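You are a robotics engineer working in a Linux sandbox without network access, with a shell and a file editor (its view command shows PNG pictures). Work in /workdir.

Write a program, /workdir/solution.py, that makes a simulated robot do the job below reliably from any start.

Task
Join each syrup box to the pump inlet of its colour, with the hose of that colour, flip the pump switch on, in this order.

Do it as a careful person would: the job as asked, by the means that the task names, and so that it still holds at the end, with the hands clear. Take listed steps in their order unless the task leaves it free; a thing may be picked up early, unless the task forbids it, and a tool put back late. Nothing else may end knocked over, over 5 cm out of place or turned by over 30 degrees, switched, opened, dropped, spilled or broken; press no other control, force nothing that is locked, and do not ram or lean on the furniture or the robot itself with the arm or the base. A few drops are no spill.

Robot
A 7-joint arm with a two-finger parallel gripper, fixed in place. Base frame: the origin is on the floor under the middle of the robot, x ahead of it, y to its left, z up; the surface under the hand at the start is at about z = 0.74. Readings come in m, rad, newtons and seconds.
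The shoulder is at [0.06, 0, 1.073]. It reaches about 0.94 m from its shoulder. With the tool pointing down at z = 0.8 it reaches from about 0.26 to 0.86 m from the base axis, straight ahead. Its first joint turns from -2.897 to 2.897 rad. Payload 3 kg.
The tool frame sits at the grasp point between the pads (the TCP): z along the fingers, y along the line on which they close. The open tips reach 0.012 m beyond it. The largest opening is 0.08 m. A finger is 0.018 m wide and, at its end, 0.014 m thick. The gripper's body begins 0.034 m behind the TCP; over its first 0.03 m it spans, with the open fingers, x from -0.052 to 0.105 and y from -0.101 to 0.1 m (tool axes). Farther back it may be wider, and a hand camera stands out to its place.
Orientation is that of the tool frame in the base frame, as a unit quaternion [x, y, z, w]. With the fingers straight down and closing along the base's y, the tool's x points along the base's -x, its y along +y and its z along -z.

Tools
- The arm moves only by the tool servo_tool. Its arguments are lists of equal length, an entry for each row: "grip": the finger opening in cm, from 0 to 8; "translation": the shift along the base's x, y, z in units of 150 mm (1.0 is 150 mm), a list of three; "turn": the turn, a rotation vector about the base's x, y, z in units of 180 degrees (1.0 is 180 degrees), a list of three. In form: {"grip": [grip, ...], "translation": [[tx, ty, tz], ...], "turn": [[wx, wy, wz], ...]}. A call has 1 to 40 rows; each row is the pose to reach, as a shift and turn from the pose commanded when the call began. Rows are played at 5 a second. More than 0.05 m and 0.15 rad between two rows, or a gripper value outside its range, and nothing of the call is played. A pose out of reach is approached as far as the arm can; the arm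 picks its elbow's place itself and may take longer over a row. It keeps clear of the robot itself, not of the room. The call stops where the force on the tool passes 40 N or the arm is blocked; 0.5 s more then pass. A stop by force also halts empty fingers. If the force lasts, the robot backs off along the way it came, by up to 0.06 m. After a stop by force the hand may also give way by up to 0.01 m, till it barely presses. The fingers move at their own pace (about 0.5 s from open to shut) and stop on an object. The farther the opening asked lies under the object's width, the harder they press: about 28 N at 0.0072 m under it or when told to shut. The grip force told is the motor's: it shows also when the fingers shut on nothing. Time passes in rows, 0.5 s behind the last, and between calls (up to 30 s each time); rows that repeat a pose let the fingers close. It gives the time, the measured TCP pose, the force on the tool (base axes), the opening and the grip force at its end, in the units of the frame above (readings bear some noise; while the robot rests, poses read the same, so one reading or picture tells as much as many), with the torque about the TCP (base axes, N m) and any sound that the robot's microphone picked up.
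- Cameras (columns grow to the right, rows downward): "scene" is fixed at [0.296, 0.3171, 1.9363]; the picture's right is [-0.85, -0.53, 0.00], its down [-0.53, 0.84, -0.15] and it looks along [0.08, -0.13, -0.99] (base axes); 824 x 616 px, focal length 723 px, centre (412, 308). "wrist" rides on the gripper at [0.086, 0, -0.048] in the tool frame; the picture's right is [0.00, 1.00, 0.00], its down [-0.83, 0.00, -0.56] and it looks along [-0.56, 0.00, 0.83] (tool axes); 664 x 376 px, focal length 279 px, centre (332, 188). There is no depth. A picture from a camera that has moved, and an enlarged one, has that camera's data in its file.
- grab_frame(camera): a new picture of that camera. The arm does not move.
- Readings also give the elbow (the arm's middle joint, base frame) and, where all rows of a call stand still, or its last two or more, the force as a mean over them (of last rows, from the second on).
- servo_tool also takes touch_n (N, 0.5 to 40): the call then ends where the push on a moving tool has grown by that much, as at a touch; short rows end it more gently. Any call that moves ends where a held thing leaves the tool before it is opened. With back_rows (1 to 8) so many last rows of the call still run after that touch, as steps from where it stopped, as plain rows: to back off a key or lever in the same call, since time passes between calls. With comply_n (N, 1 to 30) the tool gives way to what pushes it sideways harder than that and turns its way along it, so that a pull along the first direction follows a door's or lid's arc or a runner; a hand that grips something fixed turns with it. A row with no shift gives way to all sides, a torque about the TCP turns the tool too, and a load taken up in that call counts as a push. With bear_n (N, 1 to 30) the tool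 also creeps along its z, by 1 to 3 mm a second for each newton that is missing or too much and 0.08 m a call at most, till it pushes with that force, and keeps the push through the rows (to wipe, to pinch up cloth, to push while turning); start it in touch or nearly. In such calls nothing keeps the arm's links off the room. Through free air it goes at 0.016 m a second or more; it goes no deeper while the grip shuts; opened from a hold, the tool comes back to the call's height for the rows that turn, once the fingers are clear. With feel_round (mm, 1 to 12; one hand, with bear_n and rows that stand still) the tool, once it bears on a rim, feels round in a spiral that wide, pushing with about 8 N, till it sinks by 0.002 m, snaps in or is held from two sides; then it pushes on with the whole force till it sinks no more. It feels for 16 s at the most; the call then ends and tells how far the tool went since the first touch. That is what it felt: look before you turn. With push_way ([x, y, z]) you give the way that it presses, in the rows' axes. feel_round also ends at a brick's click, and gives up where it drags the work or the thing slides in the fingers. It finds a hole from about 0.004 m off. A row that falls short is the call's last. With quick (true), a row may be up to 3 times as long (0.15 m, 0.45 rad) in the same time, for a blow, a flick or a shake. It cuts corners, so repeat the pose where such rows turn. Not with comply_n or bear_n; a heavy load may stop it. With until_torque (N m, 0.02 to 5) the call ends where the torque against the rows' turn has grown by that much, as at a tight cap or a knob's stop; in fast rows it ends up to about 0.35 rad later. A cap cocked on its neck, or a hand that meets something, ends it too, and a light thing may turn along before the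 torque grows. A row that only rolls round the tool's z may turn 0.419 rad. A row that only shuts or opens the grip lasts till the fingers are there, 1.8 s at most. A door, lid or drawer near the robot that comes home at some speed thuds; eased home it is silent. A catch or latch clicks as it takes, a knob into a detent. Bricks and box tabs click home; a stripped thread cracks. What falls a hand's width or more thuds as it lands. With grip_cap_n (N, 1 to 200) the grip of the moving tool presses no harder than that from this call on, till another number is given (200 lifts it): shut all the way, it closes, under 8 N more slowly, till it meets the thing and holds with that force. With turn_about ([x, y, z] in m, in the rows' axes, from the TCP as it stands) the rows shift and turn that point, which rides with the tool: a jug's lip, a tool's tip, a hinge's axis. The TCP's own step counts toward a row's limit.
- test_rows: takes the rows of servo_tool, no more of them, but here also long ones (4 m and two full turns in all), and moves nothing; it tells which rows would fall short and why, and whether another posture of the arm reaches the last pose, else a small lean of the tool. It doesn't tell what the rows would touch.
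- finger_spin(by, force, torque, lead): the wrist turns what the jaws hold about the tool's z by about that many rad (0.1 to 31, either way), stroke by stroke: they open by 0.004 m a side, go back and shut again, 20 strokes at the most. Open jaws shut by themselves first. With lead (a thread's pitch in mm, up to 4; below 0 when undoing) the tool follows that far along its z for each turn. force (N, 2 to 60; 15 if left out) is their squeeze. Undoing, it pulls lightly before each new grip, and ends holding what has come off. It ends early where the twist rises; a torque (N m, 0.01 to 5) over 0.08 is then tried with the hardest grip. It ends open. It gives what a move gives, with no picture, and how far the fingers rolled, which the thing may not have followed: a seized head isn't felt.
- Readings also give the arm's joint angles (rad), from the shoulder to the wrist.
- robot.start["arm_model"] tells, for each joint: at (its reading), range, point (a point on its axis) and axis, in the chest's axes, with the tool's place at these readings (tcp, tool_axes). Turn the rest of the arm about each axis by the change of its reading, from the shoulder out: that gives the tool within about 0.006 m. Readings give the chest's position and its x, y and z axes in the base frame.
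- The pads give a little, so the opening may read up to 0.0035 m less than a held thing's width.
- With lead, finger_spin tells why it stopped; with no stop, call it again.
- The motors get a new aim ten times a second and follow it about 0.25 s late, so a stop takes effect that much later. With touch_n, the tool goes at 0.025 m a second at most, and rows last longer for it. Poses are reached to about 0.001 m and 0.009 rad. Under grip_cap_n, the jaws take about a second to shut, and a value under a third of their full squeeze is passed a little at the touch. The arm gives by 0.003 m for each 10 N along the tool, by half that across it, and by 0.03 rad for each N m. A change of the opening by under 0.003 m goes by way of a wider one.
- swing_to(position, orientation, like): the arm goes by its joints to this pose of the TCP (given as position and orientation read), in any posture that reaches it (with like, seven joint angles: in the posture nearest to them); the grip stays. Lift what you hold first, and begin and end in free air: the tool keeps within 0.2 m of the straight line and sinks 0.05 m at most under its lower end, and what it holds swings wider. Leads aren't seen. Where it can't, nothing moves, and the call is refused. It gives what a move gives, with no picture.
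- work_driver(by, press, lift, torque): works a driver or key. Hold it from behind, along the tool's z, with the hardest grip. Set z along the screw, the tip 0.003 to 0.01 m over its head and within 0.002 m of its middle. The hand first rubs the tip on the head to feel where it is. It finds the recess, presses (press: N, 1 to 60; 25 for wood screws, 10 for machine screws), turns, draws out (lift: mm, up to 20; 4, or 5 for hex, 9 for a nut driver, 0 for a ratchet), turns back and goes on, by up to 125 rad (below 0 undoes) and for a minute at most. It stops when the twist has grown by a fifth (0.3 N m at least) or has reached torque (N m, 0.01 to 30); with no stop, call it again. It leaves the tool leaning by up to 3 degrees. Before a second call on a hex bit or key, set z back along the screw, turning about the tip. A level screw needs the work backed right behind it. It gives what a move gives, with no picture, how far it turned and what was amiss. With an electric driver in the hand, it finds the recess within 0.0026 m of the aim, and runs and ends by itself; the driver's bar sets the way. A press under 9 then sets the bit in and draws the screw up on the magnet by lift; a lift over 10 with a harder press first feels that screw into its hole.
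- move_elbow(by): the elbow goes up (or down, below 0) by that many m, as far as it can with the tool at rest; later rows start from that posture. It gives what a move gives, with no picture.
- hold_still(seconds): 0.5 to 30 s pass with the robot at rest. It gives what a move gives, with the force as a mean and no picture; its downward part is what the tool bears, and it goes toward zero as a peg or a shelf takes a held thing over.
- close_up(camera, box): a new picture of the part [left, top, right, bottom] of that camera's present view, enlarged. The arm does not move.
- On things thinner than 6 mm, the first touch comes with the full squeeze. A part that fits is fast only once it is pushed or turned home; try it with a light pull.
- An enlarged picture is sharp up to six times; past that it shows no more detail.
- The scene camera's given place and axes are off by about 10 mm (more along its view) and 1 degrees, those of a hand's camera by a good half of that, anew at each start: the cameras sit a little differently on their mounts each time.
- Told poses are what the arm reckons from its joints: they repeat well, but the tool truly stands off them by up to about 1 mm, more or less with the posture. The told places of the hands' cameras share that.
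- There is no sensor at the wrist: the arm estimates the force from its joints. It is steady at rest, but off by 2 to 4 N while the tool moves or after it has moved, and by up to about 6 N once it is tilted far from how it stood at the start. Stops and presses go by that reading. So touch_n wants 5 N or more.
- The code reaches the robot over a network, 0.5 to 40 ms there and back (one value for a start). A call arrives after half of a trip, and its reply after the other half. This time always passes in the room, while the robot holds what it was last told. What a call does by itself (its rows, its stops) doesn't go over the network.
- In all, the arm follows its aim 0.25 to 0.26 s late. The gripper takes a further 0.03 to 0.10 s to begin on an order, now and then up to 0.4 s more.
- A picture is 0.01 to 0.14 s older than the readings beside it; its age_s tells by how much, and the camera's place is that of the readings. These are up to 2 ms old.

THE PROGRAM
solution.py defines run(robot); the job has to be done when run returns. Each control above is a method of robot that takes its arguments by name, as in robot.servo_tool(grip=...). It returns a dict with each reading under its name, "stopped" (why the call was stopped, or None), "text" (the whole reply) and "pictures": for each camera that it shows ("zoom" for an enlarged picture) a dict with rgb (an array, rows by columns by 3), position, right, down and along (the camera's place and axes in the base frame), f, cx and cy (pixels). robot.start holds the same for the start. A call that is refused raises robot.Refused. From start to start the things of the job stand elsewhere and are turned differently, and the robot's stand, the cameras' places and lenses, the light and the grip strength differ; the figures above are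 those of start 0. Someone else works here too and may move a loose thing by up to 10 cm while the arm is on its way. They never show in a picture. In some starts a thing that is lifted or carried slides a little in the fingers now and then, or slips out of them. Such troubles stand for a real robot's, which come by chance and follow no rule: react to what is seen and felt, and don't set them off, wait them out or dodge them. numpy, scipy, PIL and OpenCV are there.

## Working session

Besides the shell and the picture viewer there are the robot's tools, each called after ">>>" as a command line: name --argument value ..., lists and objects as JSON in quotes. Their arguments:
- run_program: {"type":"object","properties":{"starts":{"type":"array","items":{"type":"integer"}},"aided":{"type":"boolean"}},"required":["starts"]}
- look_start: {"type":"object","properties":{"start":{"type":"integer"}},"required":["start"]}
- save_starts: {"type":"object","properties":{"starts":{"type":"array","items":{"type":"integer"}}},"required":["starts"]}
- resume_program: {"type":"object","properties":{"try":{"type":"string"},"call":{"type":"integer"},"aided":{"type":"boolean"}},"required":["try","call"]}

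Start 0 reads:
t: 0.0
position: [0.3893, -0.1647, 1.1993]
orientation: [0.0, 1.0, 0.0, 0.0]
wrist_force: [0.0, 0.0, 0.0]
ft_torque: [0.0, 0.0, 0.0]
gripper_width: 0.08
gripper_force: 0.1
joint angles: [-0.374, -0.606, -0.068, 2.318, -0.04, 1.428, -0.424]
elbow: [-0.0471, 0.0362, 1.3798]
chest position: [0.0001, -0.0001, 1.0731]
chest axes: [[1.0, 0.0, 0.0], [0.0, 1.0, 0.0], [0.0, 0.0, 1.0]]
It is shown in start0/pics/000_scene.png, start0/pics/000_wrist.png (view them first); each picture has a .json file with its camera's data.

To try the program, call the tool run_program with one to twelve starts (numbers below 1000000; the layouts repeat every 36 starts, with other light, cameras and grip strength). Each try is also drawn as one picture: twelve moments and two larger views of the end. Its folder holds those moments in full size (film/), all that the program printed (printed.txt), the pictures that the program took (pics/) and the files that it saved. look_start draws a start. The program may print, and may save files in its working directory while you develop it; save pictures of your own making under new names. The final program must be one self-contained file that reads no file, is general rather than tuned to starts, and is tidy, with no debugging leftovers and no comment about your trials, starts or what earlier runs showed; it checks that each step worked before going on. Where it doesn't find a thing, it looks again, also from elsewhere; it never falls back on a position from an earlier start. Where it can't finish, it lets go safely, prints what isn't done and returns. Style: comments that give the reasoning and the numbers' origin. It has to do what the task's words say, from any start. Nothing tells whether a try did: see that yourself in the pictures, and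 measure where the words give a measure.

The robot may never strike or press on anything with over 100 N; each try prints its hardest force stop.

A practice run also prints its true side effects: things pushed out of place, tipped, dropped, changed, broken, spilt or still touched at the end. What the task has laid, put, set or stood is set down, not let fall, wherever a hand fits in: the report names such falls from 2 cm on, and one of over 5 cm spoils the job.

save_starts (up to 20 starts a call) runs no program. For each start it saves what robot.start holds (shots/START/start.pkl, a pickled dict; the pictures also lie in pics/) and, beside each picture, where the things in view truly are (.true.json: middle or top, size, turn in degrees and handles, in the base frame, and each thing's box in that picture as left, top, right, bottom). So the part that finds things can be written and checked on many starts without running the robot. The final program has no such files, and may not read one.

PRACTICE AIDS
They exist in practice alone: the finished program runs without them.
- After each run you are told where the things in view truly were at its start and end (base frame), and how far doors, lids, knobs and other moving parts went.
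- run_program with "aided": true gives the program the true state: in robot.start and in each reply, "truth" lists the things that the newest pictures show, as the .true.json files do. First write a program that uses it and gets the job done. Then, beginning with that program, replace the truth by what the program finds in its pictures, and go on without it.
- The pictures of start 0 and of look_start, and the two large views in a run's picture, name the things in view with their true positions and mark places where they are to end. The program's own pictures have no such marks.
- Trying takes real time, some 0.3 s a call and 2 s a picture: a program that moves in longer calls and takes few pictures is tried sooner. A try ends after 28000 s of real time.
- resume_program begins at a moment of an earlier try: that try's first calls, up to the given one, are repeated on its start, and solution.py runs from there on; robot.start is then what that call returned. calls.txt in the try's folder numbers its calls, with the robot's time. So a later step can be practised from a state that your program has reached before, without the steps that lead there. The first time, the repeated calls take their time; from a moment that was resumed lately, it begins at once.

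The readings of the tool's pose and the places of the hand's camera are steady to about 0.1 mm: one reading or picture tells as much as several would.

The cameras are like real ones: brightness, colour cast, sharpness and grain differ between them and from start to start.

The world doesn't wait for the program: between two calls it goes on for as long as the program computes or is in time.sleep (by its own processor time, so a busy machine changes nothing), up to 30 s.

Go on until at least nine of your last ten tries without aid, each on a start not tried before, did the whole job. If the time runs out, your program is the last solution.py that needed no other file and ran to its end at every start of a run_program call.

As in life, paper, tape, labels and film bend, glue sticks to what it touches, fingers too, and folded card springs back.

```bash
cd /workdir; ls -laR . | head -50; cat start0/pics/*.json; nproc; free -g; python3 -V
```

```text
.:
total 16
drwxr-xr-x  4 agent agent 4096 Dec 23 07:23 .
drwxr-xr-x 22 root  root  4096 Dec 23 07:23 ..
drwxr-xr-x  2 agent agent 4096 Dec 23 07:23 pics
drwxr-xr-x  3 agent agent 4096 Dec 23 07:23 start0

./pics:
total 8
drwxr-xr-x 2 agent agent 4096 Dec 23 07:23 .
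drwxr-xr-x 4 agent agent 4096 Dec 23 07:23 ..

./start0:
total 12
drwxr-xr-x 3 agent agent 4096 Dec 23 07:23 .
drwxr-xr-x 4 agent agent 4096 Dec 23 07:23 ..
drwxr-xr-x 2 agent agent 4096 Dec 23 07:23 pics

./start0/pics:
total 1072
drwxr-xr-x 2 agent agent   4096 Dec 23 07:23 .
drwxr-xr-x 3 agent agent   4096 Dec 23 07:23 ..
-rw-r--r-- 1 agent agent    197 Jan  1  1970 000_scene.json
-rw-r--r-- 1 agent agent 687564 Jan  1  1970 000_scene.png
-rw-r--r-- 1 agent agent    196 Jan  1  1970 000_wrist.json
-rw-r--r-- 1 agent agent 392915 Jan  1  1970 000_wrist.png
{"position": [0.296, 0.3171, 1.9363], "right": [-0.8468, -0.5318, 0.0], "down": [-0.5258, 0.8373, -0.1498], "along": [0.0797, -0.1269, -0.9887], "f": 722.9, "cx": 412.0, "cy": 308.0, "age_s": 0.05}{"position": [0.3037, -0.1649, 1.2469], "right": [0.0007, 1.0, 0.0016], "down": [0.8265, -0.0014, 0.5629], "along": [0.5629, 0.0009, -0.8265], "f": 278.7, "cx": 332.0, "cy": 188.0, "age_s": 0.034}2
               total        used        free      shared  buff/cache   available
Mem:               3           0           3           0           0           3
Swap:              0           0           0
Python 3.13.15
```

View /workdir/start0/pics/000_scene.png

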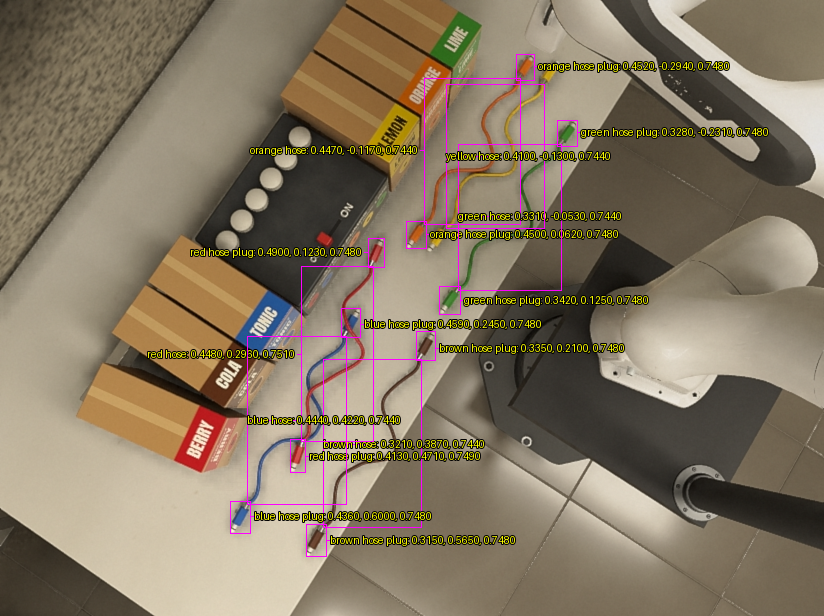

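View /workdir/start0/pics/000_wrist.png

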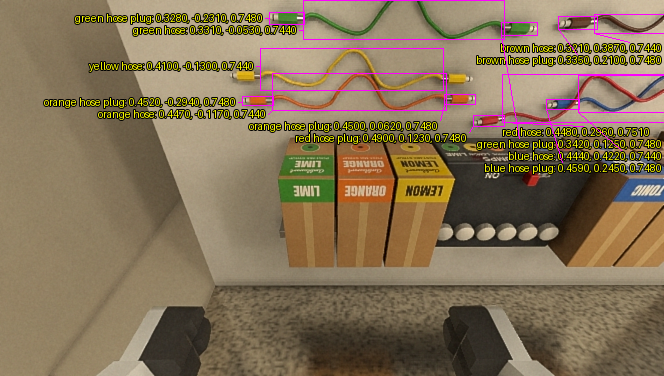

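>>> save_starts --starts '[0,1,2,3,4,5,6,7,8,9,10,11,12,13,14,15,16,17,18,19]'

```text
shots/0: start.pkl, pics/000_scene.true.json, pics/000_wrist.true.json
shots/1: start.pkl, pics/000_scene.true.json, pics/000_wrist.true.json
shots/2: start.pkl, pics/000_scene.true.json, pics/000_wrist.true.json
shots/3: start.pkl, pics/000_scene.true.json, pics/000_wrist.true.json
shots/4: start.pkl, pics/000_scene.true.json, pics/000_wrist.true.json
shots/5: start.pkl, pics/000_scene.true.json, pics/000_wrist.true.json
shots/6: start.pkl, pics/000_scene.true.json, pics/000_wrist.true.json
shots/7: start.pkl, pics/000_scene.true.json, pics/000_wrist.true.json
shots/8: start.pkl, pics/000_scene.true.json, pics/000_wrist.true.json
shots/9: start.pkl, pics/000_scene.true.json, pics/000_wrist.true.json
shots/10: start.pkl, pics/000_scene.true.json, pics/000_wrist.true.json
shots/11: start.pkl, pics/000_scene.true.json, pics/000_wrist.true.json
shots/12: start.pkl, pics/000_scene.true.json, pics/000_wrist.true.json
shots/13: start.pkl, pics/000_scene.true.json, pics/000_wrist.true.json
shots/14: start.pkl, pics/000_scene.true.json, pics/000_wrist.true.json
shots/15: start.pkl, pics/000_scene.true.json, pics/000_wrist.true.json
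shots/16: start.pkl, pics/000_scene.true.json, pics/000_wrist.true.json
shots/17: start.pkl, pics/000_scene.true.json, pics/000_wrist.true.json
shots/18: start.pkl, pics/000_scene.true.json, pics/000_wrist.true.json
shots/19: start.pkl, pics/000_scene.true.json, pics/000_wrist.true.json
```

>>> look_start --start 1

```text
t: 0.0
position: [0.2488, 0.4392, 1.111]
orientation: [0.0, 1.0, 0.0, 0.0]
wrist_force: [0.0, 0.0, 0.0]
ft_torque: [0.0, 0.0, 0.0]
gripper_width: 0.0799
gripper_force: 0.1
joint angles: [1.159, -0.237, 0.005, 2.231, 0.002, 1.15, 1.164]
elbow: [0.062, 0.0052, 1.4]
chest position: [-0.0002, -0.0, 1.0729]
chest axes: [[1.0, -0.0002, 0.0], [0.0002, 1.0, 0.0], [0.0, 0.0, 1.0]]
pictures: runs/002_start1/pics/000_scene.png, runs/002_start1/pics/000_wrist.png
```

```bash
cd /workdir; ls; ls shots/0 shots/0/pics; cat shots/0/pics/000_scene.true.json; echo; cat shots/0/pics/000_wrist.true.json; python3 -c "
import pickle
d=pickle.load(open('shots/0/start.pkl','rb'))
for k,v in d.items():
    if k!='pictures': print(k,v)
for k,v in d['pictures'].items(): print(k,{a:(b if a!='rgb' else b.shape) for a,b in v.items()})
"
```

```text
pics
runs
shots
start0
shots/0:
pics
start.pkl

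shots/0/pics:
000_scene.json
000_scene.png
000_scene.true.json
000_wrist.json
000_wrist.png
000_wrist.true.json
{"time_s": 0.0, "things": [{"name": "brown hose", "centre": [0.321, 0.387, 0.744], "corners": [[0.317, 0.541, 0.748], [0.317, 0.541, 0.748], [0.334, 0.234, 0.748], [0.334, 0.234, 0.748]], "top_z": 0.748, "box": [323, 359, 421, 527]}, {"name": "brown hose plug", "centre": [0.315, 0.565, 0.748], "size": [0.016, 0.016, 0.052], "yaw": 3.0, "tilt": 90, "foot_top_z": [0.74, 0.756], "box": [306, 524, 326, 556]}, {"name": "brown hose plug", "centre": [0.335, 0.21, 0.748], "size": [0.016, 0.016, 0.052], "yaw": -177.0, "tilt": 90, "foot_top_z": [0.74, 0.756], "box": [416, 331, 435, 360]}, {"name": "orange hose", "centre": [0.447, -0.117, 0.744], "corners": [[0.45, 0.038, 0.748], [0.45, 0.038, 0.748], [0.452, -0.27, 0.748], [0.452, -0.27, 0.748]], "top_z": 0.748, "box": [424, 78, 520, 224]}, {"name": "orange hose plug", "centre": [0.45, 0.062, 0.748], "size": [0.016, 0.016, 0.052], "yaw": 0.0, "tilt": 90, "foot_top_z": [0.74, 0.756], "box": [406, 221, 426, 248]}, {"name": "orange hose plug", "centre": [0.452, -0.294, 0.748], "size": [0.016, 0.016, 0.052], "yaw": -180.0, "tilt": 90, "foot_top_z": [0.74, 0.756], "box": [516, 54, 534, 80]}, {"name": "red hose", "centre": [0.448, 0.296, 0.751], "corners": [[0.419, 0.448, 0.75], [0.419, 0.448, 0.75], [0.486, 0.147, 0.748], [0.486, 0.147, 0.748]], "top_z": 0.76, "box": [301, 266, 373, 441]}, {"name": "red hose plug", "centre": [0.413, 0.471, 0.749], "size": [0.016, 0.016, 0.052], "yaw": 15.0, "tilt": 87, "foot_top_z": [0.738, 0.76], "box": [290, 439, 305, 472]}, {"name": "red hose plug", "centre": [0.49, 0.123, 0.748], "size": [0.016, 0.016, 0.052], "yaw": -170.0, "tilt": 90, "foot_top_z": [0.738, 0.758], "box": [368, 238, 384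, 267]}, {"name": "green hose", "centre": [0.331, -0.053, 0.744], "corners": [[0.341, 0.101, 0.748], [0.329, -0.207, 0.748], [0.329, -0.207, 0.748], [0.341, 0.101, 0.748]], "top_z": 0.748, "box": [458, 144, 561, 290]}, {"name": "green hose plug", "centre": [0.342, 0.125, 0.748], "size": [0.016, 0.016, 0.052], "yaw": -2.0, "tilt": 90, "foot_top_z": [0.74, 0.756], "box": [439, 286, 460, 314]}, {"name": "green hose plug", "centre": [0.328, -0.231, 0.748], "size": [0.016, 0.016, 0.052], "yaw": 178.0, "tilt": 90, "foot_top_z": [0.74, 0.756], "box": [557, 120, 577, 146]}, {"name": "blue hose", "centre": [0.444, 0.422, 0.744], "corners": [[0.438, 0.577, 0.748], [0.438, 0.577, 0.748], [0.458, 0.269, 0.748], [0.458, 0.269, 0.748]], "top_z": 0.748, "box": [247, 336, 346, 504]}, {"name": "blue hose plug", "centre": [0.436, 0.6, 0.748], "size": [0.016, 0.016, 0.052], "yaw": 4.0, "tilt": 90, "foot_top_z": [0.74, 0.756], "box": [230, 501, 250, 533]}, {"name": "blue hose plug", "centre": [0.459, 0.245, 0.748], "size": [0.016, 0.016, 0.052], "yaw": -176.0, "tilt": 90, "foot_top_z": [0.74, 0.756], "box": [341, 308, 360, 337]}, {"name": "yellow hose", "centre": [0.41, -0.13, 0.744], "corners": [[0.416, 0.024, 0.748], [0.411, -0.284, 0.748], [0.411, -0.284, 0.748], [0.416, 0.024, 0.748]], "top_z": 0.748, "box": [446, 84, 544, 228]}]}
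{"time_s": 0.0, "things": [{"name": "brown hose", "centre": [0.321, 0.387, 0.744], "corners": [[0.317, 0.541, 0.748], [0.317, 0.541, 0.748], [0.334, 0.234, 0.748], [0.334, 0.234, 0.748]], "top_z": 0.748, "box": [594, 14, 664, 33]}, {"name": "brown hose plug", "centre": [0.315, 0.565, 0.748], "size": [0.016, 0.016, 0.052], "yaw": 3.0, "tilt": 90, "foot_top_z": [0.74, 0.756]}, {"name": "brown hose plug", "centre": [0.335, 0.21, 0.748], "size": [0.016, 0.016, 0.052], "yaw": -177.0, "tilt": 90, "foot_top_z": [0.74, 0.756], "box": [558, 16, 597, 29]}, {"name": "orange hose", "centre": [0.447, -0.117, 0.744], "corners": [[0.45, 0.038, 0.748], [0.45, 0.038, 0.748], [0.452, -0.27, 0.748], [0.452, -0.27, 0.748]], "top_z": 0.748, "box": [272, 73, 446, 110]}, {"name": "orange hose plug", "centre": [0.45, 0.062, 0.748], "size": [0.016, 0.016, 0.052], "yaw": 0.0, "tilt": 90, "foot_top_z": [0.74, 0.756], "box": [444, 94, 475, 104]}, {"name": "orange hose plug", "centre": [0.452, -0.294, 0.748], "size": [0.016, 0.016, 0.052], "yaw": -180.0, "tilt": 90, "foot_top_z": [0.74, 0.756], "box": [242, 96, 273, 105]}, {"name": "red hose", "centre": [0.448, 0.296, 0.751], "corners": [[0.419, 0.448, 0.75], [0.419, 0.448, 0.75], [0.486, 0.147, 0.748], [0.486, 0.147, 0.748]], "top_z": 0.76, "box": [502, 74, 664, 122]}, {"name": "red hose plug", "centre": [0.413, 0.471, 0.749], "size": [0.016, 0.016, 0.052], "yaw": 15.0, "tilt": 87, "foot_top_z": [0.738, 0.76]}, {"name": "red hose plug", "centre": [0.49, 0.123, 0.748], "size": [0.016, 0.016, 0.052], "yaw": -170.0, "tilt": 90, "foot_top_z": [0.738, 0.758], "box": [473, 115, 504, 126]}, {"name": "green hose", "centre": [0.331, -0.053, 0.744], "corners": [[0.341, 0.101, 0.748], [0.329, -0.207, 0.748], [0.329, -0.207, 0.748], [0.341, 0.101, 0.748]], "top_z":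 0.748, "box": [303, 0, 504, 39]}, {"name": "green hose plug", "centre": [0.342, 0.125, 0.748], "size": [0.016, 0.016, 0.052], "yaw": -2.0, "tilt": 90, "foot_top_z": [0.74, 0.756], "box": [501, 22, 537, 35]}, {"name": "green hose plug", "centre": [0.328, -0.231, 0.748], "size": [0.016, 0.016, 0.052], "yaw": 178.0, "tilt": 90, "foot_top_z": [0.74, 0.756], "box": [269, 12, 304, 24]}, {"name": "blue hose", "centre": [0.444, 0.422, 0.744], "corners": [[0.438, 0.577, 0.748], [0.438, 0.577, 0.748], [0.458, 0.269, 0.748], [0.458, 0.269, 0.748]], "top_z": 0.748, "box": [578, 75, 664, 112]}, {"name": "blue hose plug", "centre": [0.436, 0.6, 0.748], "size": [0.016, 0.016, 0.052], "yaw": 4.0, "tilt": 90, "foot_top_z": [0.74, 0.756]}, {"name": "blue hose plug", "centre": [0.459, 0.245, 0.748], "size": [0.016, 0.016, 0.052], "yaw": -176.0, "tilt": 90, "foot_top_z": [0.74, 0.756], "box": [546, 99, 579, 109]}, {"name": "yellow hose", "centre": [0.41, -0.13, 0.744], "corners": [[0.416, 0.024, 0.748], [0.411, -0.284, 0.748], [0.411, -0.284, 0.748], [0.416, 0.024, 0.748]], "top_z": 0.748, "box": [260, 48, 443, 90]}]}stopped None
text t: 0.0
position: [0.3893, -0.1647, 1.1993]
orientation: [0.0, 1.0, 0.0, 0.0]
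wrist_force: [0.0, 0.0, 0.0]
ft_torque: [0.0, 0.0, 0.0]
gripper_width: 0.08
gripper_force: 0.1
joint angles: [-0.374, -0.606, -0.068, 2.318, -0.04, 1.428, -0.424]
elbow: [-0.0471, 0.0362, 1.3798]
chest position: [0.0001, -0.0001, 1.0731]
chest axes: [[1.0, 0.0, 0.0], [0.0, 1.0, 0.0], [0.0, 0.0, 1.0]]
t 0.0
position [0.3893, -0.1647, 1.1993]
orientation [0.0, 1.0, 0.0, 0.0]
wrist_force [0.0, 0.0, 0.0]
ft_torque [0.0, 0.0, 0.0]
gripper_width 0.08
gripper_force 0.1
joint angles [-0.374, -0.606, -0.068, 2.318, -0.04, 1.428, -0.424]
elbow [-0.0471, 0.0362, 1.3798]
chest position [0.0001, -0.0001, 1.0731]
chest axes [[1.0, 0.0, 0.0], [0.0, 1.0, 0.0], [0.0, 0.0, 1.0]]
arm_model {'at': [-0.37333, -0.60563, -0.06824, 2.3185, -0.03927, 1.42803, -0.42429], 'range': [[-2.86234, 2.86234], [-1.72788, 1.72788], [-2.86234, 2.86234], [0.10472, 3.03687], [-2.86234, 2.86234], [-0.57596, 3.12414], [-3.64774, 2.07694]], 'point': [[0.06, 0.0, 0.0], [0.06, 0.0, 0.0], [-0.1075, 0.0656, 0.2598], [-0.0465, 0.0357, 0.3067], [0.3093, -0.1284, 0.3335], [0.3093, -0.1284, 0.3335], [0.3895, -0.1646, 0.2264]], 'axis': [[0.0, 0.0, 1.0], [0.3647, 0.9311, 0.0], [-0.53, 0.2076, 0.8222], [0.416, 0.9085, 0.0388], [0.9022, -0.4071, -0.1426], [0.4113, 0.9115, -0.0001], [-0.0004, 0.0001, -1.0]], 'slides': [False, False, False, False, False, False, False], 'tcp': [0.3894, -0.1646, 0.1264], 'tool_axes': [[-1.0, -0.0004, 0.0004], [-0.0004, 1.0, 0.0001], [-0.0004, 0.0001, -1.0]]}
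scene {'position': array([0.296 , 0.3171, 1.9363]), 'right': array([-0.8468, -0.5318,  0.    ]), 'down': array([-0.5258,  0.8373, -0.1498]), 'along': array([ 0.0797, -0.1269, -0.9887]), 'f': 722.9, 'cx': 412.0, 'cy': 308.0, 'age_s': 0.05, 'rgb': (616, 824, 3)}
wrist {'position': array([ 0.3037, -0.1649,  1.2469]), 'right': array([7.0e-04, 1.0e+00, 1.6e-03]), 'down': array([ 0.8265, -0.0014,  0.5629]), 'along': array([ 0.5629,  0.0009, -0.8265]), 'f': 278.7, 'cx': 332.0, 'cy': 188.0, 'age_s': 0.034, 'rgb': (376, 664, 3)}
```

View /workdir/runs/002_start1/pics/000_scene.png

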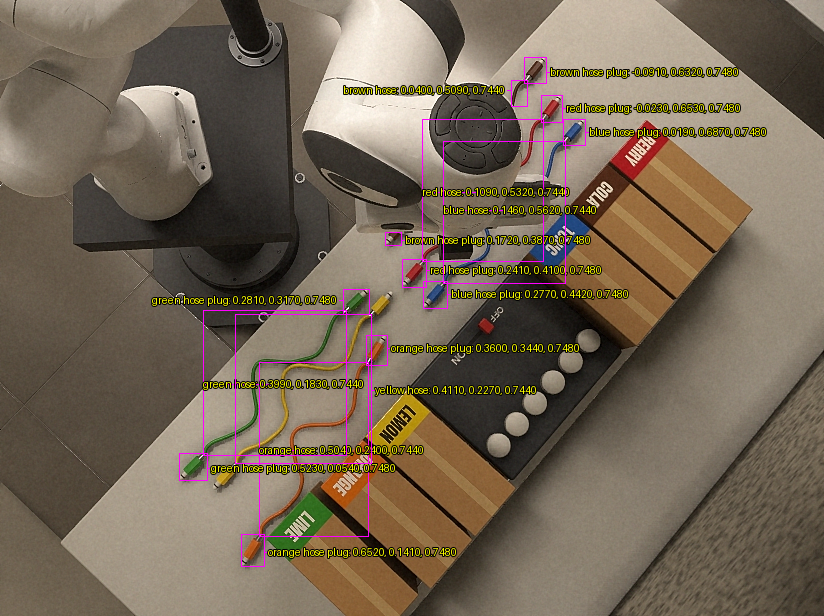

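>>> save_starts --starts '[20,21,22,23,24,25,26,27,28,29,30,31,32,33,34,35]'

```text
shots/20: start.pkl, pics/000_scene.true.json, pics/000_wrist.true.json
shots/21: start.pkl, pics/000_scene.true.json, pics/000_wrist.true.json
shots/22: start.pkl, pics/000_scene.true.json, pics/000_wrist.true.json
shots/23: start.pkl, pics/000_scene.true.json, pics/000_wrist.true.json
shots/24: start.pkl, pics/000_scene.true.json, pics/000_wrist.true.json
shots/25: start.pkl, pics/000_scene.true.json, pics/000_wrist.true.json
shots/26: start.pkl, pics/000_scene.true.json, pics/000_wrist.true.json
shots/27: start.pkl, pics/000_scene.true.json, pics/000_wrist.true.json
shots/28: start.pkl, pics/000_scene.true.json, pics/000_wrist.true.json
shots/29: start.pkl, pics/000_scene.true.json, pics/000_wrist.true.json
shots/30: start.pkl, pics/000_scene.true.json, pics/000_wrist.true.json
shots/31: start.pkl, pics/000_scene.true.json, pics/000_wrist.true.json
shots/32: start.pkl, pics/000_scene.true.json, pics/000_wrist.true.json
shots/33: start.pkl, pics/000_scene.true.json, pics/000_wrist.true.json
shots/34: start.pkl, pics/000_scene.true.json, pics/000_wrist.true.json
shots/35: start.pkl, pics/000_scene.true.json, pics/000_wrist.true.json
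```

```bash
cd /workdir; mkdir -p tmp; cat > mont.py <<'E'
import sys,cv2,numpy as np
def mont(ims,cols,w,out,labels=None):
    t=[]
    for i,im in enumerate(ims):
        if isinstance(im,str): im=cv2.imread(im)
        h=int(im.shape[0]*w/im.shape[1])
        im=cv2.resize(im,(w,h),interpolation=cv2.INTER_AREA if w<im.shape[1] else cv2.INTER_CUBIC)
        if labels: cv2.putText(im,str(labels[i]),(4,16),0,0.55,(255,255,0),2)
        t.append(im)
    H=max(a.shape[0] for a in t)
    t=[np.pad(a,((0,H-a.shape[0]),(0,0),(0,0))) for a in t]
    while len(t)%cols: t.append(np.zeros_like(t[0]))
    cv2.imwrite(out,np.vstack([np.hstack(t[i:i+cols]) for i in range(0,len(t),cols)]))
if __name__=='__main__':
    import os
    f=sys.argv[4:]
    mont(f,int(sys.argv[2]),int(sys.argv[3]),sys.argv[1],[os.path.basename(x)[:14] for x in f])
E
python3 -c "
from mont import *
mont(['shots/%d/pics/000_scene.png'%i for i in range(12)],4,500,'tmp/a.png',list(range(12)))
mont(['shots/%d/pics/000_wrist.png'%i for i in range(12)],3,664,'tmp/b.png',list(range(12)))
"
```

```text
(no output)
```

View /workdir/tmp/a.png

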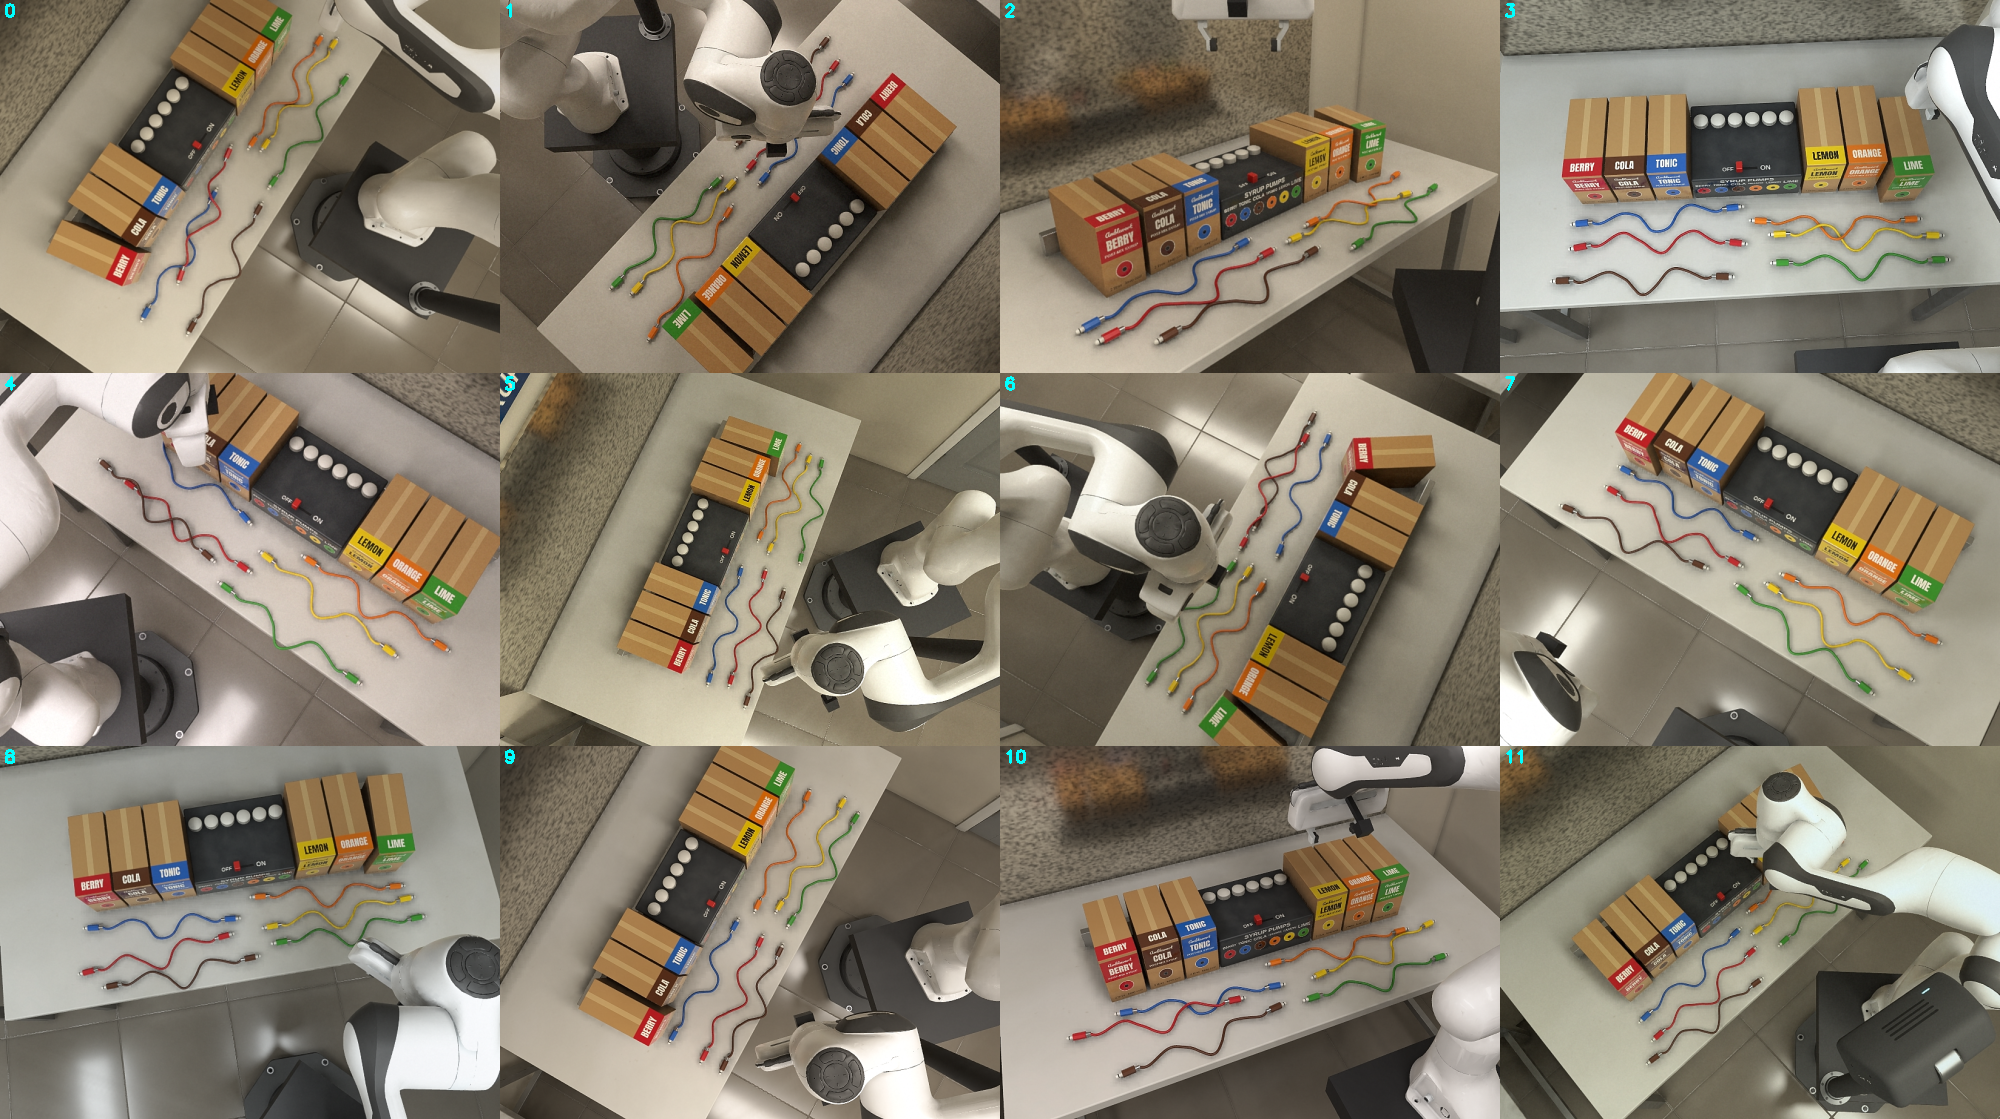

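View /workdir/tmp/b.png

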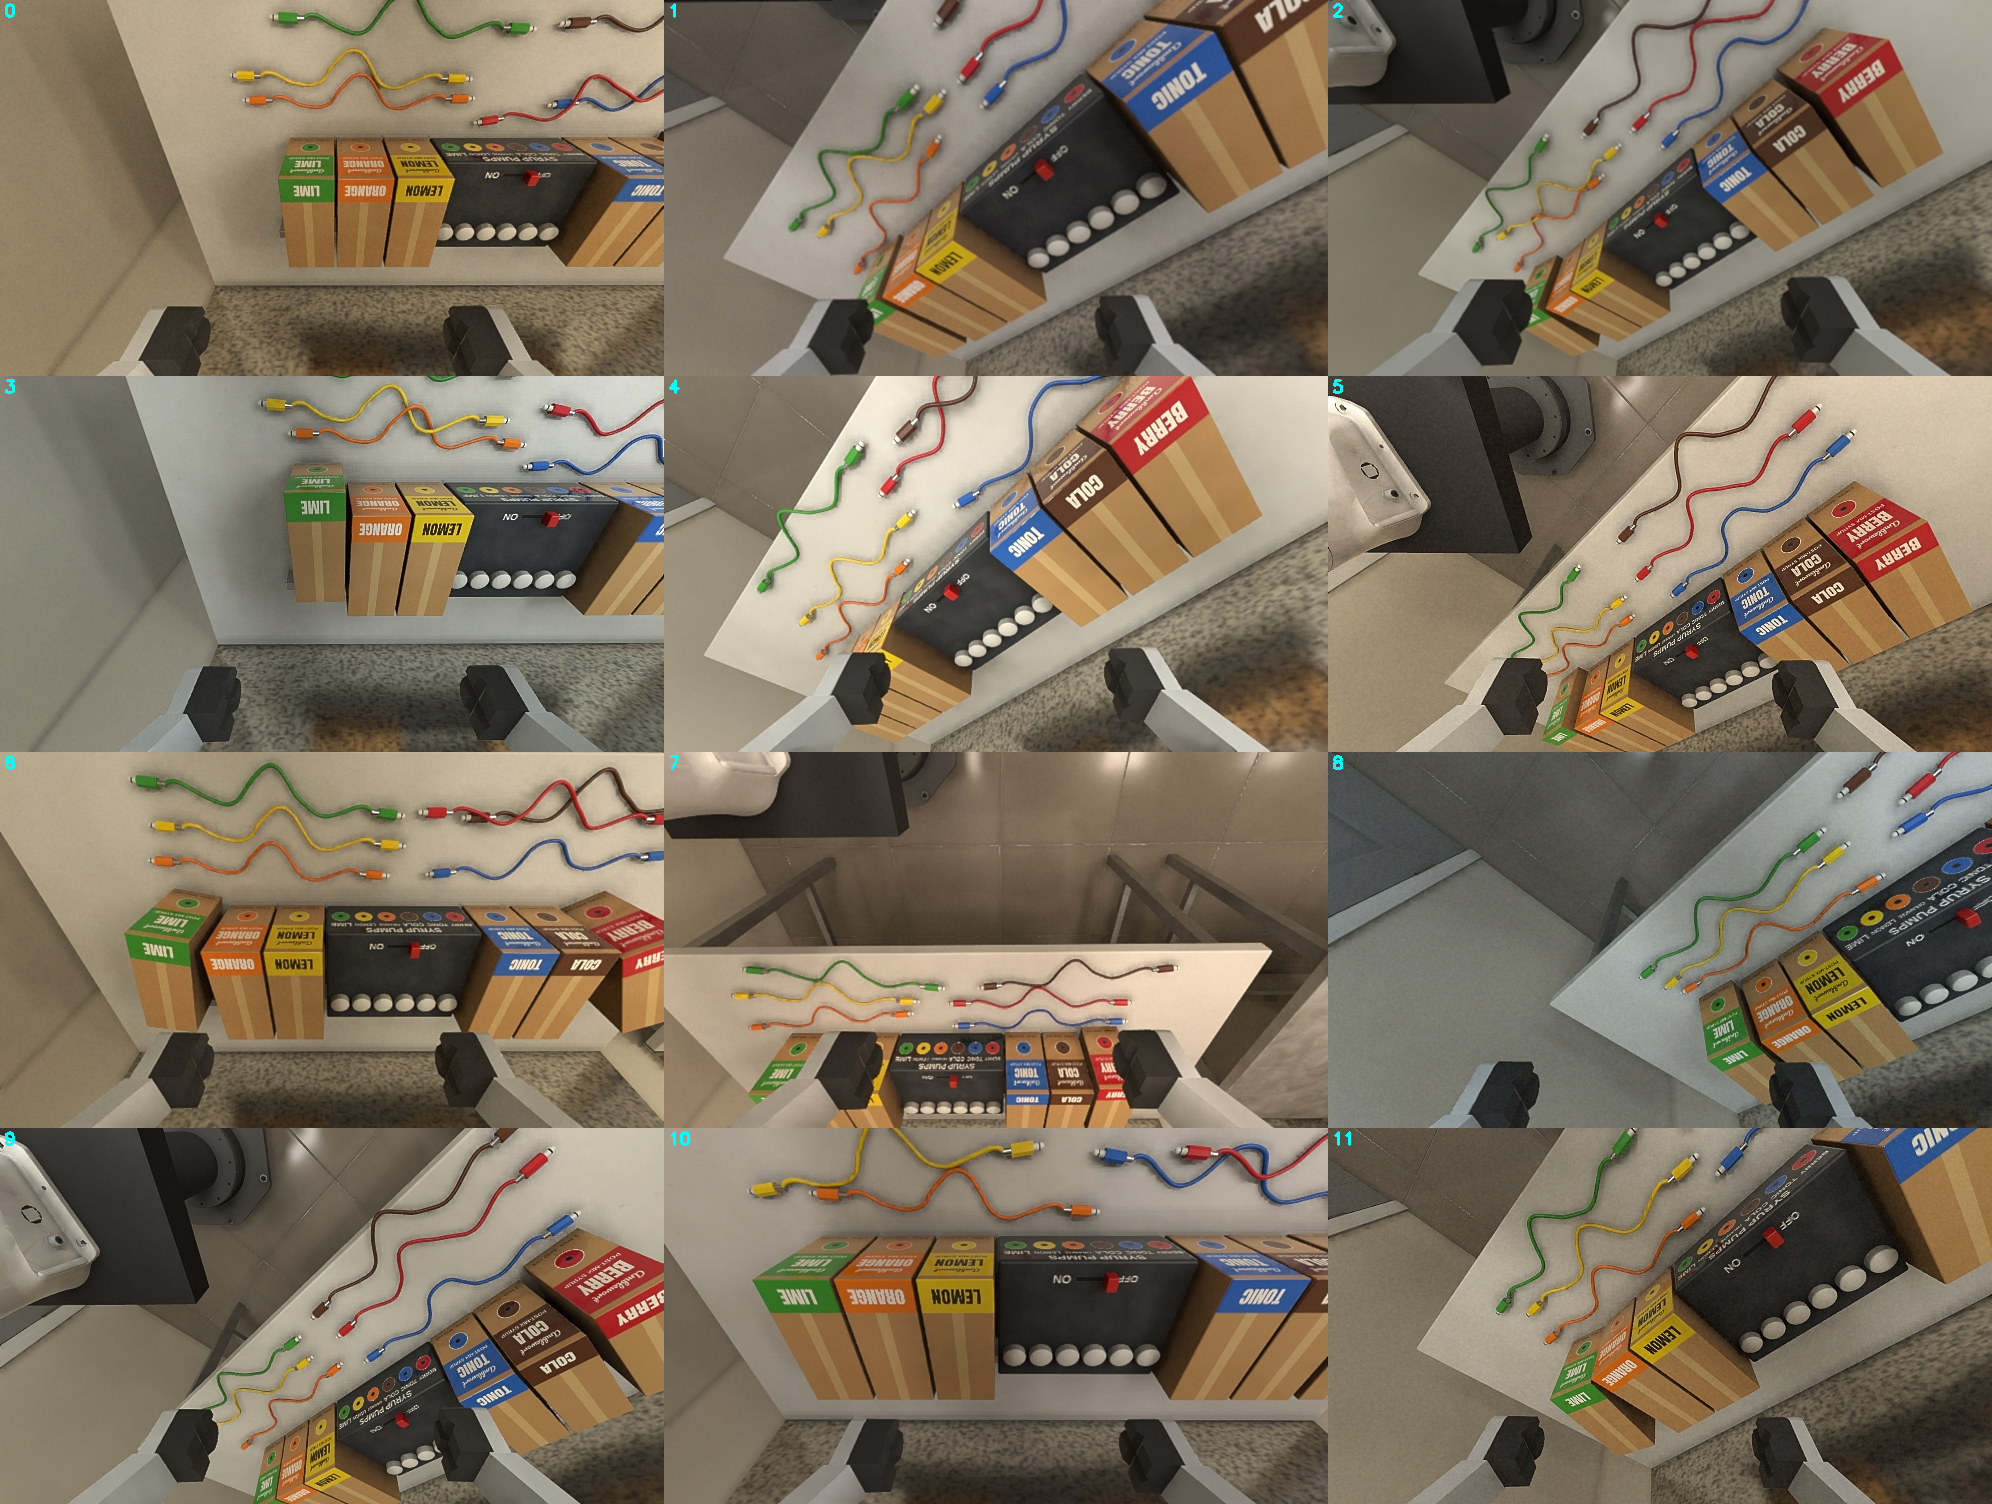

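```bash
cd /workdir; python3 -c "
from mont import *
mont(['shots/%d/pics/000_scene.png'%i for i in range(12,36)],6,330,'tmp/a.png',list(range(12,36)))
"
cat > stat.py <<'E'
import json,pickle,numpy as np
names=set()
for s in range(36):
    d=pickle.load(open(f'shots/{s}/start.pkl','rb'))
    T=json.load(open(f'shots/{s}/pics/000_scene.true.json'))['things']+json.load(open(f'shots/{s}/pics/000_wrist.true.json'))['things']
    seen={}
    for t in T:
        names.add(t['name'])
        if 'plug' in t['name']: seen[(t['name'],tuple(t['centre']))]=t
    P=np.array([t['centre'] for t in seen.values()]); Y=np.array([t['yaw'] for t in seen.values()])
    ym=np.degrees(np.angle(np.mean(np.exp(2j*np.radians(Y))))/2)
    u=np.array([np.cos(np.radians(ym)),np.sin(np.radians(ym))]); v=np.array([-u[1],u[0]])
    r=np.hypot(P[:,0],P[:,1])
    print(s,len(P),'yaw %.0f'%ym,'u %.2f %.2f'%((P[:,:2]@u).min(),(P[:,:2]@u).max()),'v %.2f %.2f'%((P[:,:2]@v).min(),(P[:,:2]@v).max()),'r %.2f %.2f'%(r.min(),r.max()),'z %.3f %.3f'%(P[:,2].min(),P[:,2].max()),'tilt',min(t['tilt'] for t in seen.values()),'sh',d['arm_model']['point'][0],d['chest position'][2],'tcp',np.round(d['position'],2),'cam',np.round(d['pictures']['scene']['position'],2),d['pictures']['scene']['f'],d['pictures']['wrist']['f'], set(tuple(t['size']) for t in seen.values()))
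print(names)
E
mv stat.py st1.py; python3 st1.py
```

```text
0 10 yaw 3 u 0.31 0.50 v -0.32 0.57 r 0.36 0.74 z 0.748 0.749 tilt 87 sh [0.06, 0.0, 0.0] 1.0731 tcp [ 0.39 -0.16  1.2 ] cam [0.3  0.32 1.94] 722.9 278.7 {(0.016, 0.016, 0.052)}
1 10 yaw 48 u 0.39 0.54 v -0.39 0.49 r 0.42 0.69 z 0.748 0.748 tilt 90 sh [0.06, 0.0, 0.0] 1.0729 tcp [0.25 0.44 1.11] cam [0.45 0.36 1.93] 743.5 278.7 {(0.016, 0.016, 0.052)}
2 10 yaw 47 u 0.37 0.54 v -0.34 0.54 r 0.37 0.76 z 0.748 0.749 tilt 86 sh [0.06, 0.0, 0.0] 1.0731 tcp [0.08 0.5  1.19] cam [-0.69  0.45  1.33] 846.2 278.7 {(0.016, 0.016, 0.052)}
3 10 yaw -1 u 0.32 0.49 v -0.12 0.73 r 0.36 0.84 z 0.748 0.748 tilt 90 sh [0.06, 0.0, 0.0] 1.073 tcp [ 0.45 -0.03  1.21] cam [0.04 0.32 1.86] 841.3 278.7 {(0.016, 0.016, 0.052)}
4 10 yaw 42 u 0.43 0.63 v -0.60 0.31 r 0.44 0.87 z 0.748 0.748 tilt 90 sh [0.06, 0.0, 0.0] 1.073 tcp [0.39 0.4  1.14] cam [ 0.42 -0.06  1.94] 846.2 278.7 {(0.016, 0.016, 0.052)}
5 10 yaw 49 u 0.37 0.55 v -0.33 0.55 r 0.37 0.74 z 0.748 0.748 tilt 90 sh [0.06, 0.0, 0.0] 1.0731 tcp [-0.03  0.48  1.14] cam [0.07 0.57 1.91] 586.4 278.7 {(0.016, 0.016, 0.052)}
6 10 yaw -1 u 0.38 0.51 v -0.19 0.67 r 0.42 0.79 z 0.748 0.748 tilt 90 sh [0.06, 0.0, 0.0] 1.073 tcp [0.42 0.08 1.16] cam [0.56 0.02 1.9 ] 715.0 278.7 {(0.016, 0.016, 0.052)}
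7 10 yaw 2 u 0.41 0.60 v -0.22 0.69 r 0.44 0.86 z 0.748 0.748 tilt 90 sh [0.06, 0.0, 0.0] 1.0731 tcp [0.14 0.36 1.13] cam [0.26 0.07 1.94] 846.2 278.7 {(0.016, 0.016, 0.052)}
8 10 yaw 44 u 0.52 0.69 v -0.31 0.54 r 0.55 0.85 z 0.748 0.748 tilt 90 sh [0.06, 0.0, 0.0] 1.0729 tcp [0.36 0.2  1.13] cam [0.17 0.38 1.91] 760.8 278.7 {(0.016, 0.016, 0.052)}
9 10 yaw 46 u 0.42 0.59 v -0.27 0.53 r 0.45 0.79 z 0.748 0.748 tilt 90 sh [0.06, 0.0, 0.0] 1.0729 tcp [-0.    0.46  1.11] cam [0.16 0.52 1.91] 674.0 278.7 {(0.016, 0.016, 0.052)}
10 10 yaw -3 u 0.30 0.48 v -0.18 0.71 r 0.39 0.82 z 0.748 0.749 tilt 87 sh [0.06, 0.0, 0.0] 1.0731 tcp [0.48 0.08 1.11] cam [-0.24  0.54  1.68] 809.3 278.7 {(0.016, 0.016, 0.052)}
11 10 yaw 44 u 0.36 0.54 v -0.30 0.56 r 0.40 0.71 z 0.748 0.748 tilt 90 sh [0.06, 0.0, 0.0] 1.0731 tcp [0.32 0.36 1.14] cam [-0.24  0.39  2.21] 846.2 278.7 {(0.016, 0.016, 0.052)}
12 10 yaw 0 u 0.43 0.59 v -0.30 0.56 r 0.47 0.79 z 0.748 0.748 tilt 89 sh [0.06, 0.0, 0.0] 1.0729 tcp [ 0.52 -0.13  1.17] cam [0.07 0.47 2.18] 846.2 278.7 {(0.016, 0.016, 0.052)}
13 10 yaw 0 u 0.47 0.65 v -0.26 0.62 r 0.52 0.84 z 0.748 0.748 tilt 90 sh [0.06, 0.0, 0.0] 1.073 tcp [0.4  0.09 1.17] cam [0.59 0.4  1.92] 640.4 278.7 {(0.016, 0.016, 0.052)}
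14 10 yaw 47 u 0.43 0.58 v -0.29 0.63 r 0.45 0.82 z 0.748 0.748 tilt 88 sh [0.06, 0.0, 0.0] 1.073 tcp [0.36 0.4  1.12] cam [-0.04  0.28  2.28] 846.2 278.7 {(0.016, 0.016, 0.052)}
15 10 yaw -0 u 0.32 0.53 v -0.24 0.70 r 0.35 0.81 z 0.748 0.749 tilt 87 sh [0.06, 0.0, 0.0] 1.0732 tcp [0.44 0.27 1.21] cam [ 0.19 -0.08  1.91] 818.6 278.7 {(0.016, 0.016, 0.052)}
16 10 yaw 3 u 0.36 0.56 v -0.23 0.66 r 0.41 0.82 z 0.748 0.748 tilt 90 sh [0.06, 0.0, 0.0] 1.073 tcp [0.38 0.2  1.21] cam [ 0.48 -0.01  1.91] 640.1 278.7 {(0.016, 0.016, 0.052)}
17 10 yaw -53 u 0.32 0.53 v -0.25 0.68 r 0.38 0.83 z 0.748 0.748 tilt 90 sh [0.06, 0.0, 0.0] 1.0729 tcp [ 0.4  -0.19  1.15] cam [ 0.39 -0.33  2.32] 844.8 278.7 {(0.016, 0.016, 0.052)}
18 10 yaw 0 u 0.33 0.50 v -0.21 0.69 r 0.39 0.83 z 0.748 0.749 tilt 86 sh [0.06, 0.0, 0.0] 1.0729 tcp [0.55 0.09 1.2 ] cam [0.13 0.55 1.87] 712.2 278.7 {(0.016, 0.016, 0.052)}
19 10 yaw 5 u 0.36 0.55 v -0.41 0.47 r 0.36 0.68 z 0.748 0.748 tilt 90 sh [0.06, 0.0, 0.0] 1.0731 tcp [0.41 0.   1.14] cam [0.59 0.17 1.93] 846.2 278.7 {(0.016, 0.016, 0.052)}
20 10 yaw 48 u 0.37 0.53 v -0.33 0.54 r 0.39 0.72 z 0.748 0.748 tilt 90 sh [0.06, 0.0, 0.0] 1.0732 tcp [-0.1   0.41  1.16] cam [0.23 0.02 1.86] 765.2 278.7 {(0.016, 0.016, 0.052)}
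21 10 yaw 3 u 0.42 0.65 v -0.35 0.55 r 0.43 0.83 z 0.748 0.749 tilt 85 sh [0.06, 0.0, 0.0] 1.073 tcp [ 0.44 -0.12  1.2 ] cam [0.62 0.25 1.94] 666.2 278.7 {(0.016, 0.016, 0.052)}
22 10 yaw 46 u 0.42 0.60 v -0.40 0.50 r 0.44 0.76 z 0.748 0.753 tilt 90 sh [0.06, 0.0, 0.0] 1.073 tcp [0.45 0.15 1.15] cam [-0.1   0.36  1.88] 785.4 278.7 {(0.016, 0.016, 0.052)}
23 10 yaw -40 u 0.33 0.49 v -0.28 0.60 r 0.34 0.78 z 0.748 0.748 tilt 88 sh [0.06, 0.0, 0.0] 1.0729 tcp [ 0.38 -0.31  1.2 ] cam [0.24 0.22 1.88] 839.0 278.7 {(0.016, 0.016, 0.052)}
24 10 yaw 2 u 0.49 0.65 v -0.30 0.62 r 0.52 0.89 z 0.748 0.749 tilt 85 sh [0.06, 0.0, 0.0] 1.0729 tcp [0.23 0.43 1.19] cam [0.31 0.18 1.93] 817.3 278.7 {(0.016, 0.016, 0.052)}
25 10 yaw -0 u 0.48 0.64 v -0.32 0.59 r 0.49 0.81 z 0.748 0.748 tilt 88 sh [0.06, 0.0, 0.0] 1.0729 tcp [0.44 0.3  1.19] cam [ 0.48 -0.07  2.29] 828.5 278.7 {(0.016, 0.016, 0.052)}
26 10 yaw 5 u 0.45 0.70 v -0.42 0.48 r 0.51 0.81 z 0.748 0.748 tilt 90 sh [0.06, 0.0, 0.0] 1.0729 tcp [ 0.53 -0.09  1.21] cam [0.66 0.13 1.96] 846.2 278.7 {(0.016, 0.016, 0.052)}
27 10 yaw -46 u 0.41 0.59 v -0.26 0.56 r 0.45 0.75 z 0.748 0.748 tilt 90 sh [0.06, 0.0, 0.0] 1.073 tcp [0.45 0.15 1.19] cam [ 0.16 -0.18  1.92] 846.2 278.7 {(0.016, 0.016, 0.052)}
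28 10 yaw 1 u 0.46 0.60 v -0.29 0.67 r 0.46 0.85 z 0.748 0.748 tilt 89 sh [0.06, 0.0, 0.0] 1.073 tcp [0.28 0.31 1.17] cam [0.43 0.11 1.97] 770.6 278.7 {(0.016, 0.016, 0.052)}
29 10 yaw 5 u 0.33 0.54 v -0.35 0.58 r 0.35 0.74 z 0.748 0.752 tilt 84 sh [0.06, 0.0, 0.0] 1.073 tcp [0.4  0.1  1.11] cam [0.49 0.25 1.97] 682.8 278.7 {(0.016, 0.016, 0.052)}
30 10 yaw -44 u 0.37 0.55 v -0.30 0.55 r 0.37 0.73 z 0.748 0.748 tilt 90 sh [0.06, 0.0, 0.0] 1.0731 tcp [ 0.42 -0.05  1.18] cam [ 0.6  -0.12  1.93] 715.5 278.7 {(0.016, 0.016, 0.052)}
31 10 yaw 46 u 0.46 0.62 v -0.30 0.57 r 0.51 0.81 z 0.748 0.748 tilt 87 sh [0.06, 0.0, 0.0] 1.0731 tcp [0.18 0.37 1.13] cam [0.45 0.47 1.92] 714.8 278.7 {(0.016, 0.016, 0.052)}
32 10 yaw 2 u 0.38 0.55 v -0.36 0.55 r 0.42 0.78 z 0.748 0.748 tilt 90 sh [0.06, 0.0, 0.0] 1.073 tcp [ 0.5  -0.11  1.13] cam [0.24 0.11 1.95] 831.2 278.7 {(0.016, 0.016, 0.052)}
33 10 yaw -1 u 0.33 0.47 v -0.19 0.72 r 0.40 0.80 z 0.748 0.748 tilt 90 sh [0.06, 0.0, 0.0] 1.0727 tcp [ 0.52 -0.03  1.14] cam [0.17 0.33 1.92] 846.2 278.7 {(0.016, 0.016, 0.052)}
34 10 yaw -45 u 0.32 0.48 v -0.19 0.71 r 0.39 0.81 z 0.748 0.748 tilt 90 sh [0.06, 0.0, 0.0] 1.0731 tcp [0.47 0.17 1.19] cam [0.66 0.15 1.89] 660.1 278.7 {(0.016, 0.016, 0.052)}
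35 10 yaw 0 u 0.39 0.51 v -0.24 0.65 r 0.40 0.82 z 0.748 0.748 tilt 90 sh [0.06, 0.0, 0.0] 1.073 tcp [0.43 0.02 1.15] cam [0.2  0.5  1.88] 817.2 278.7 {(0.016, 0.016, 0.052)}
{'green hose plug', 'green hose', 'red hose', 'orange hose', 'red hose plug', 'blue hose', 'yellow hose', 'brown hose', 'yellow hose plug', 'brown hose plug', 'orange hose plug', 'blue hose plug'}
```

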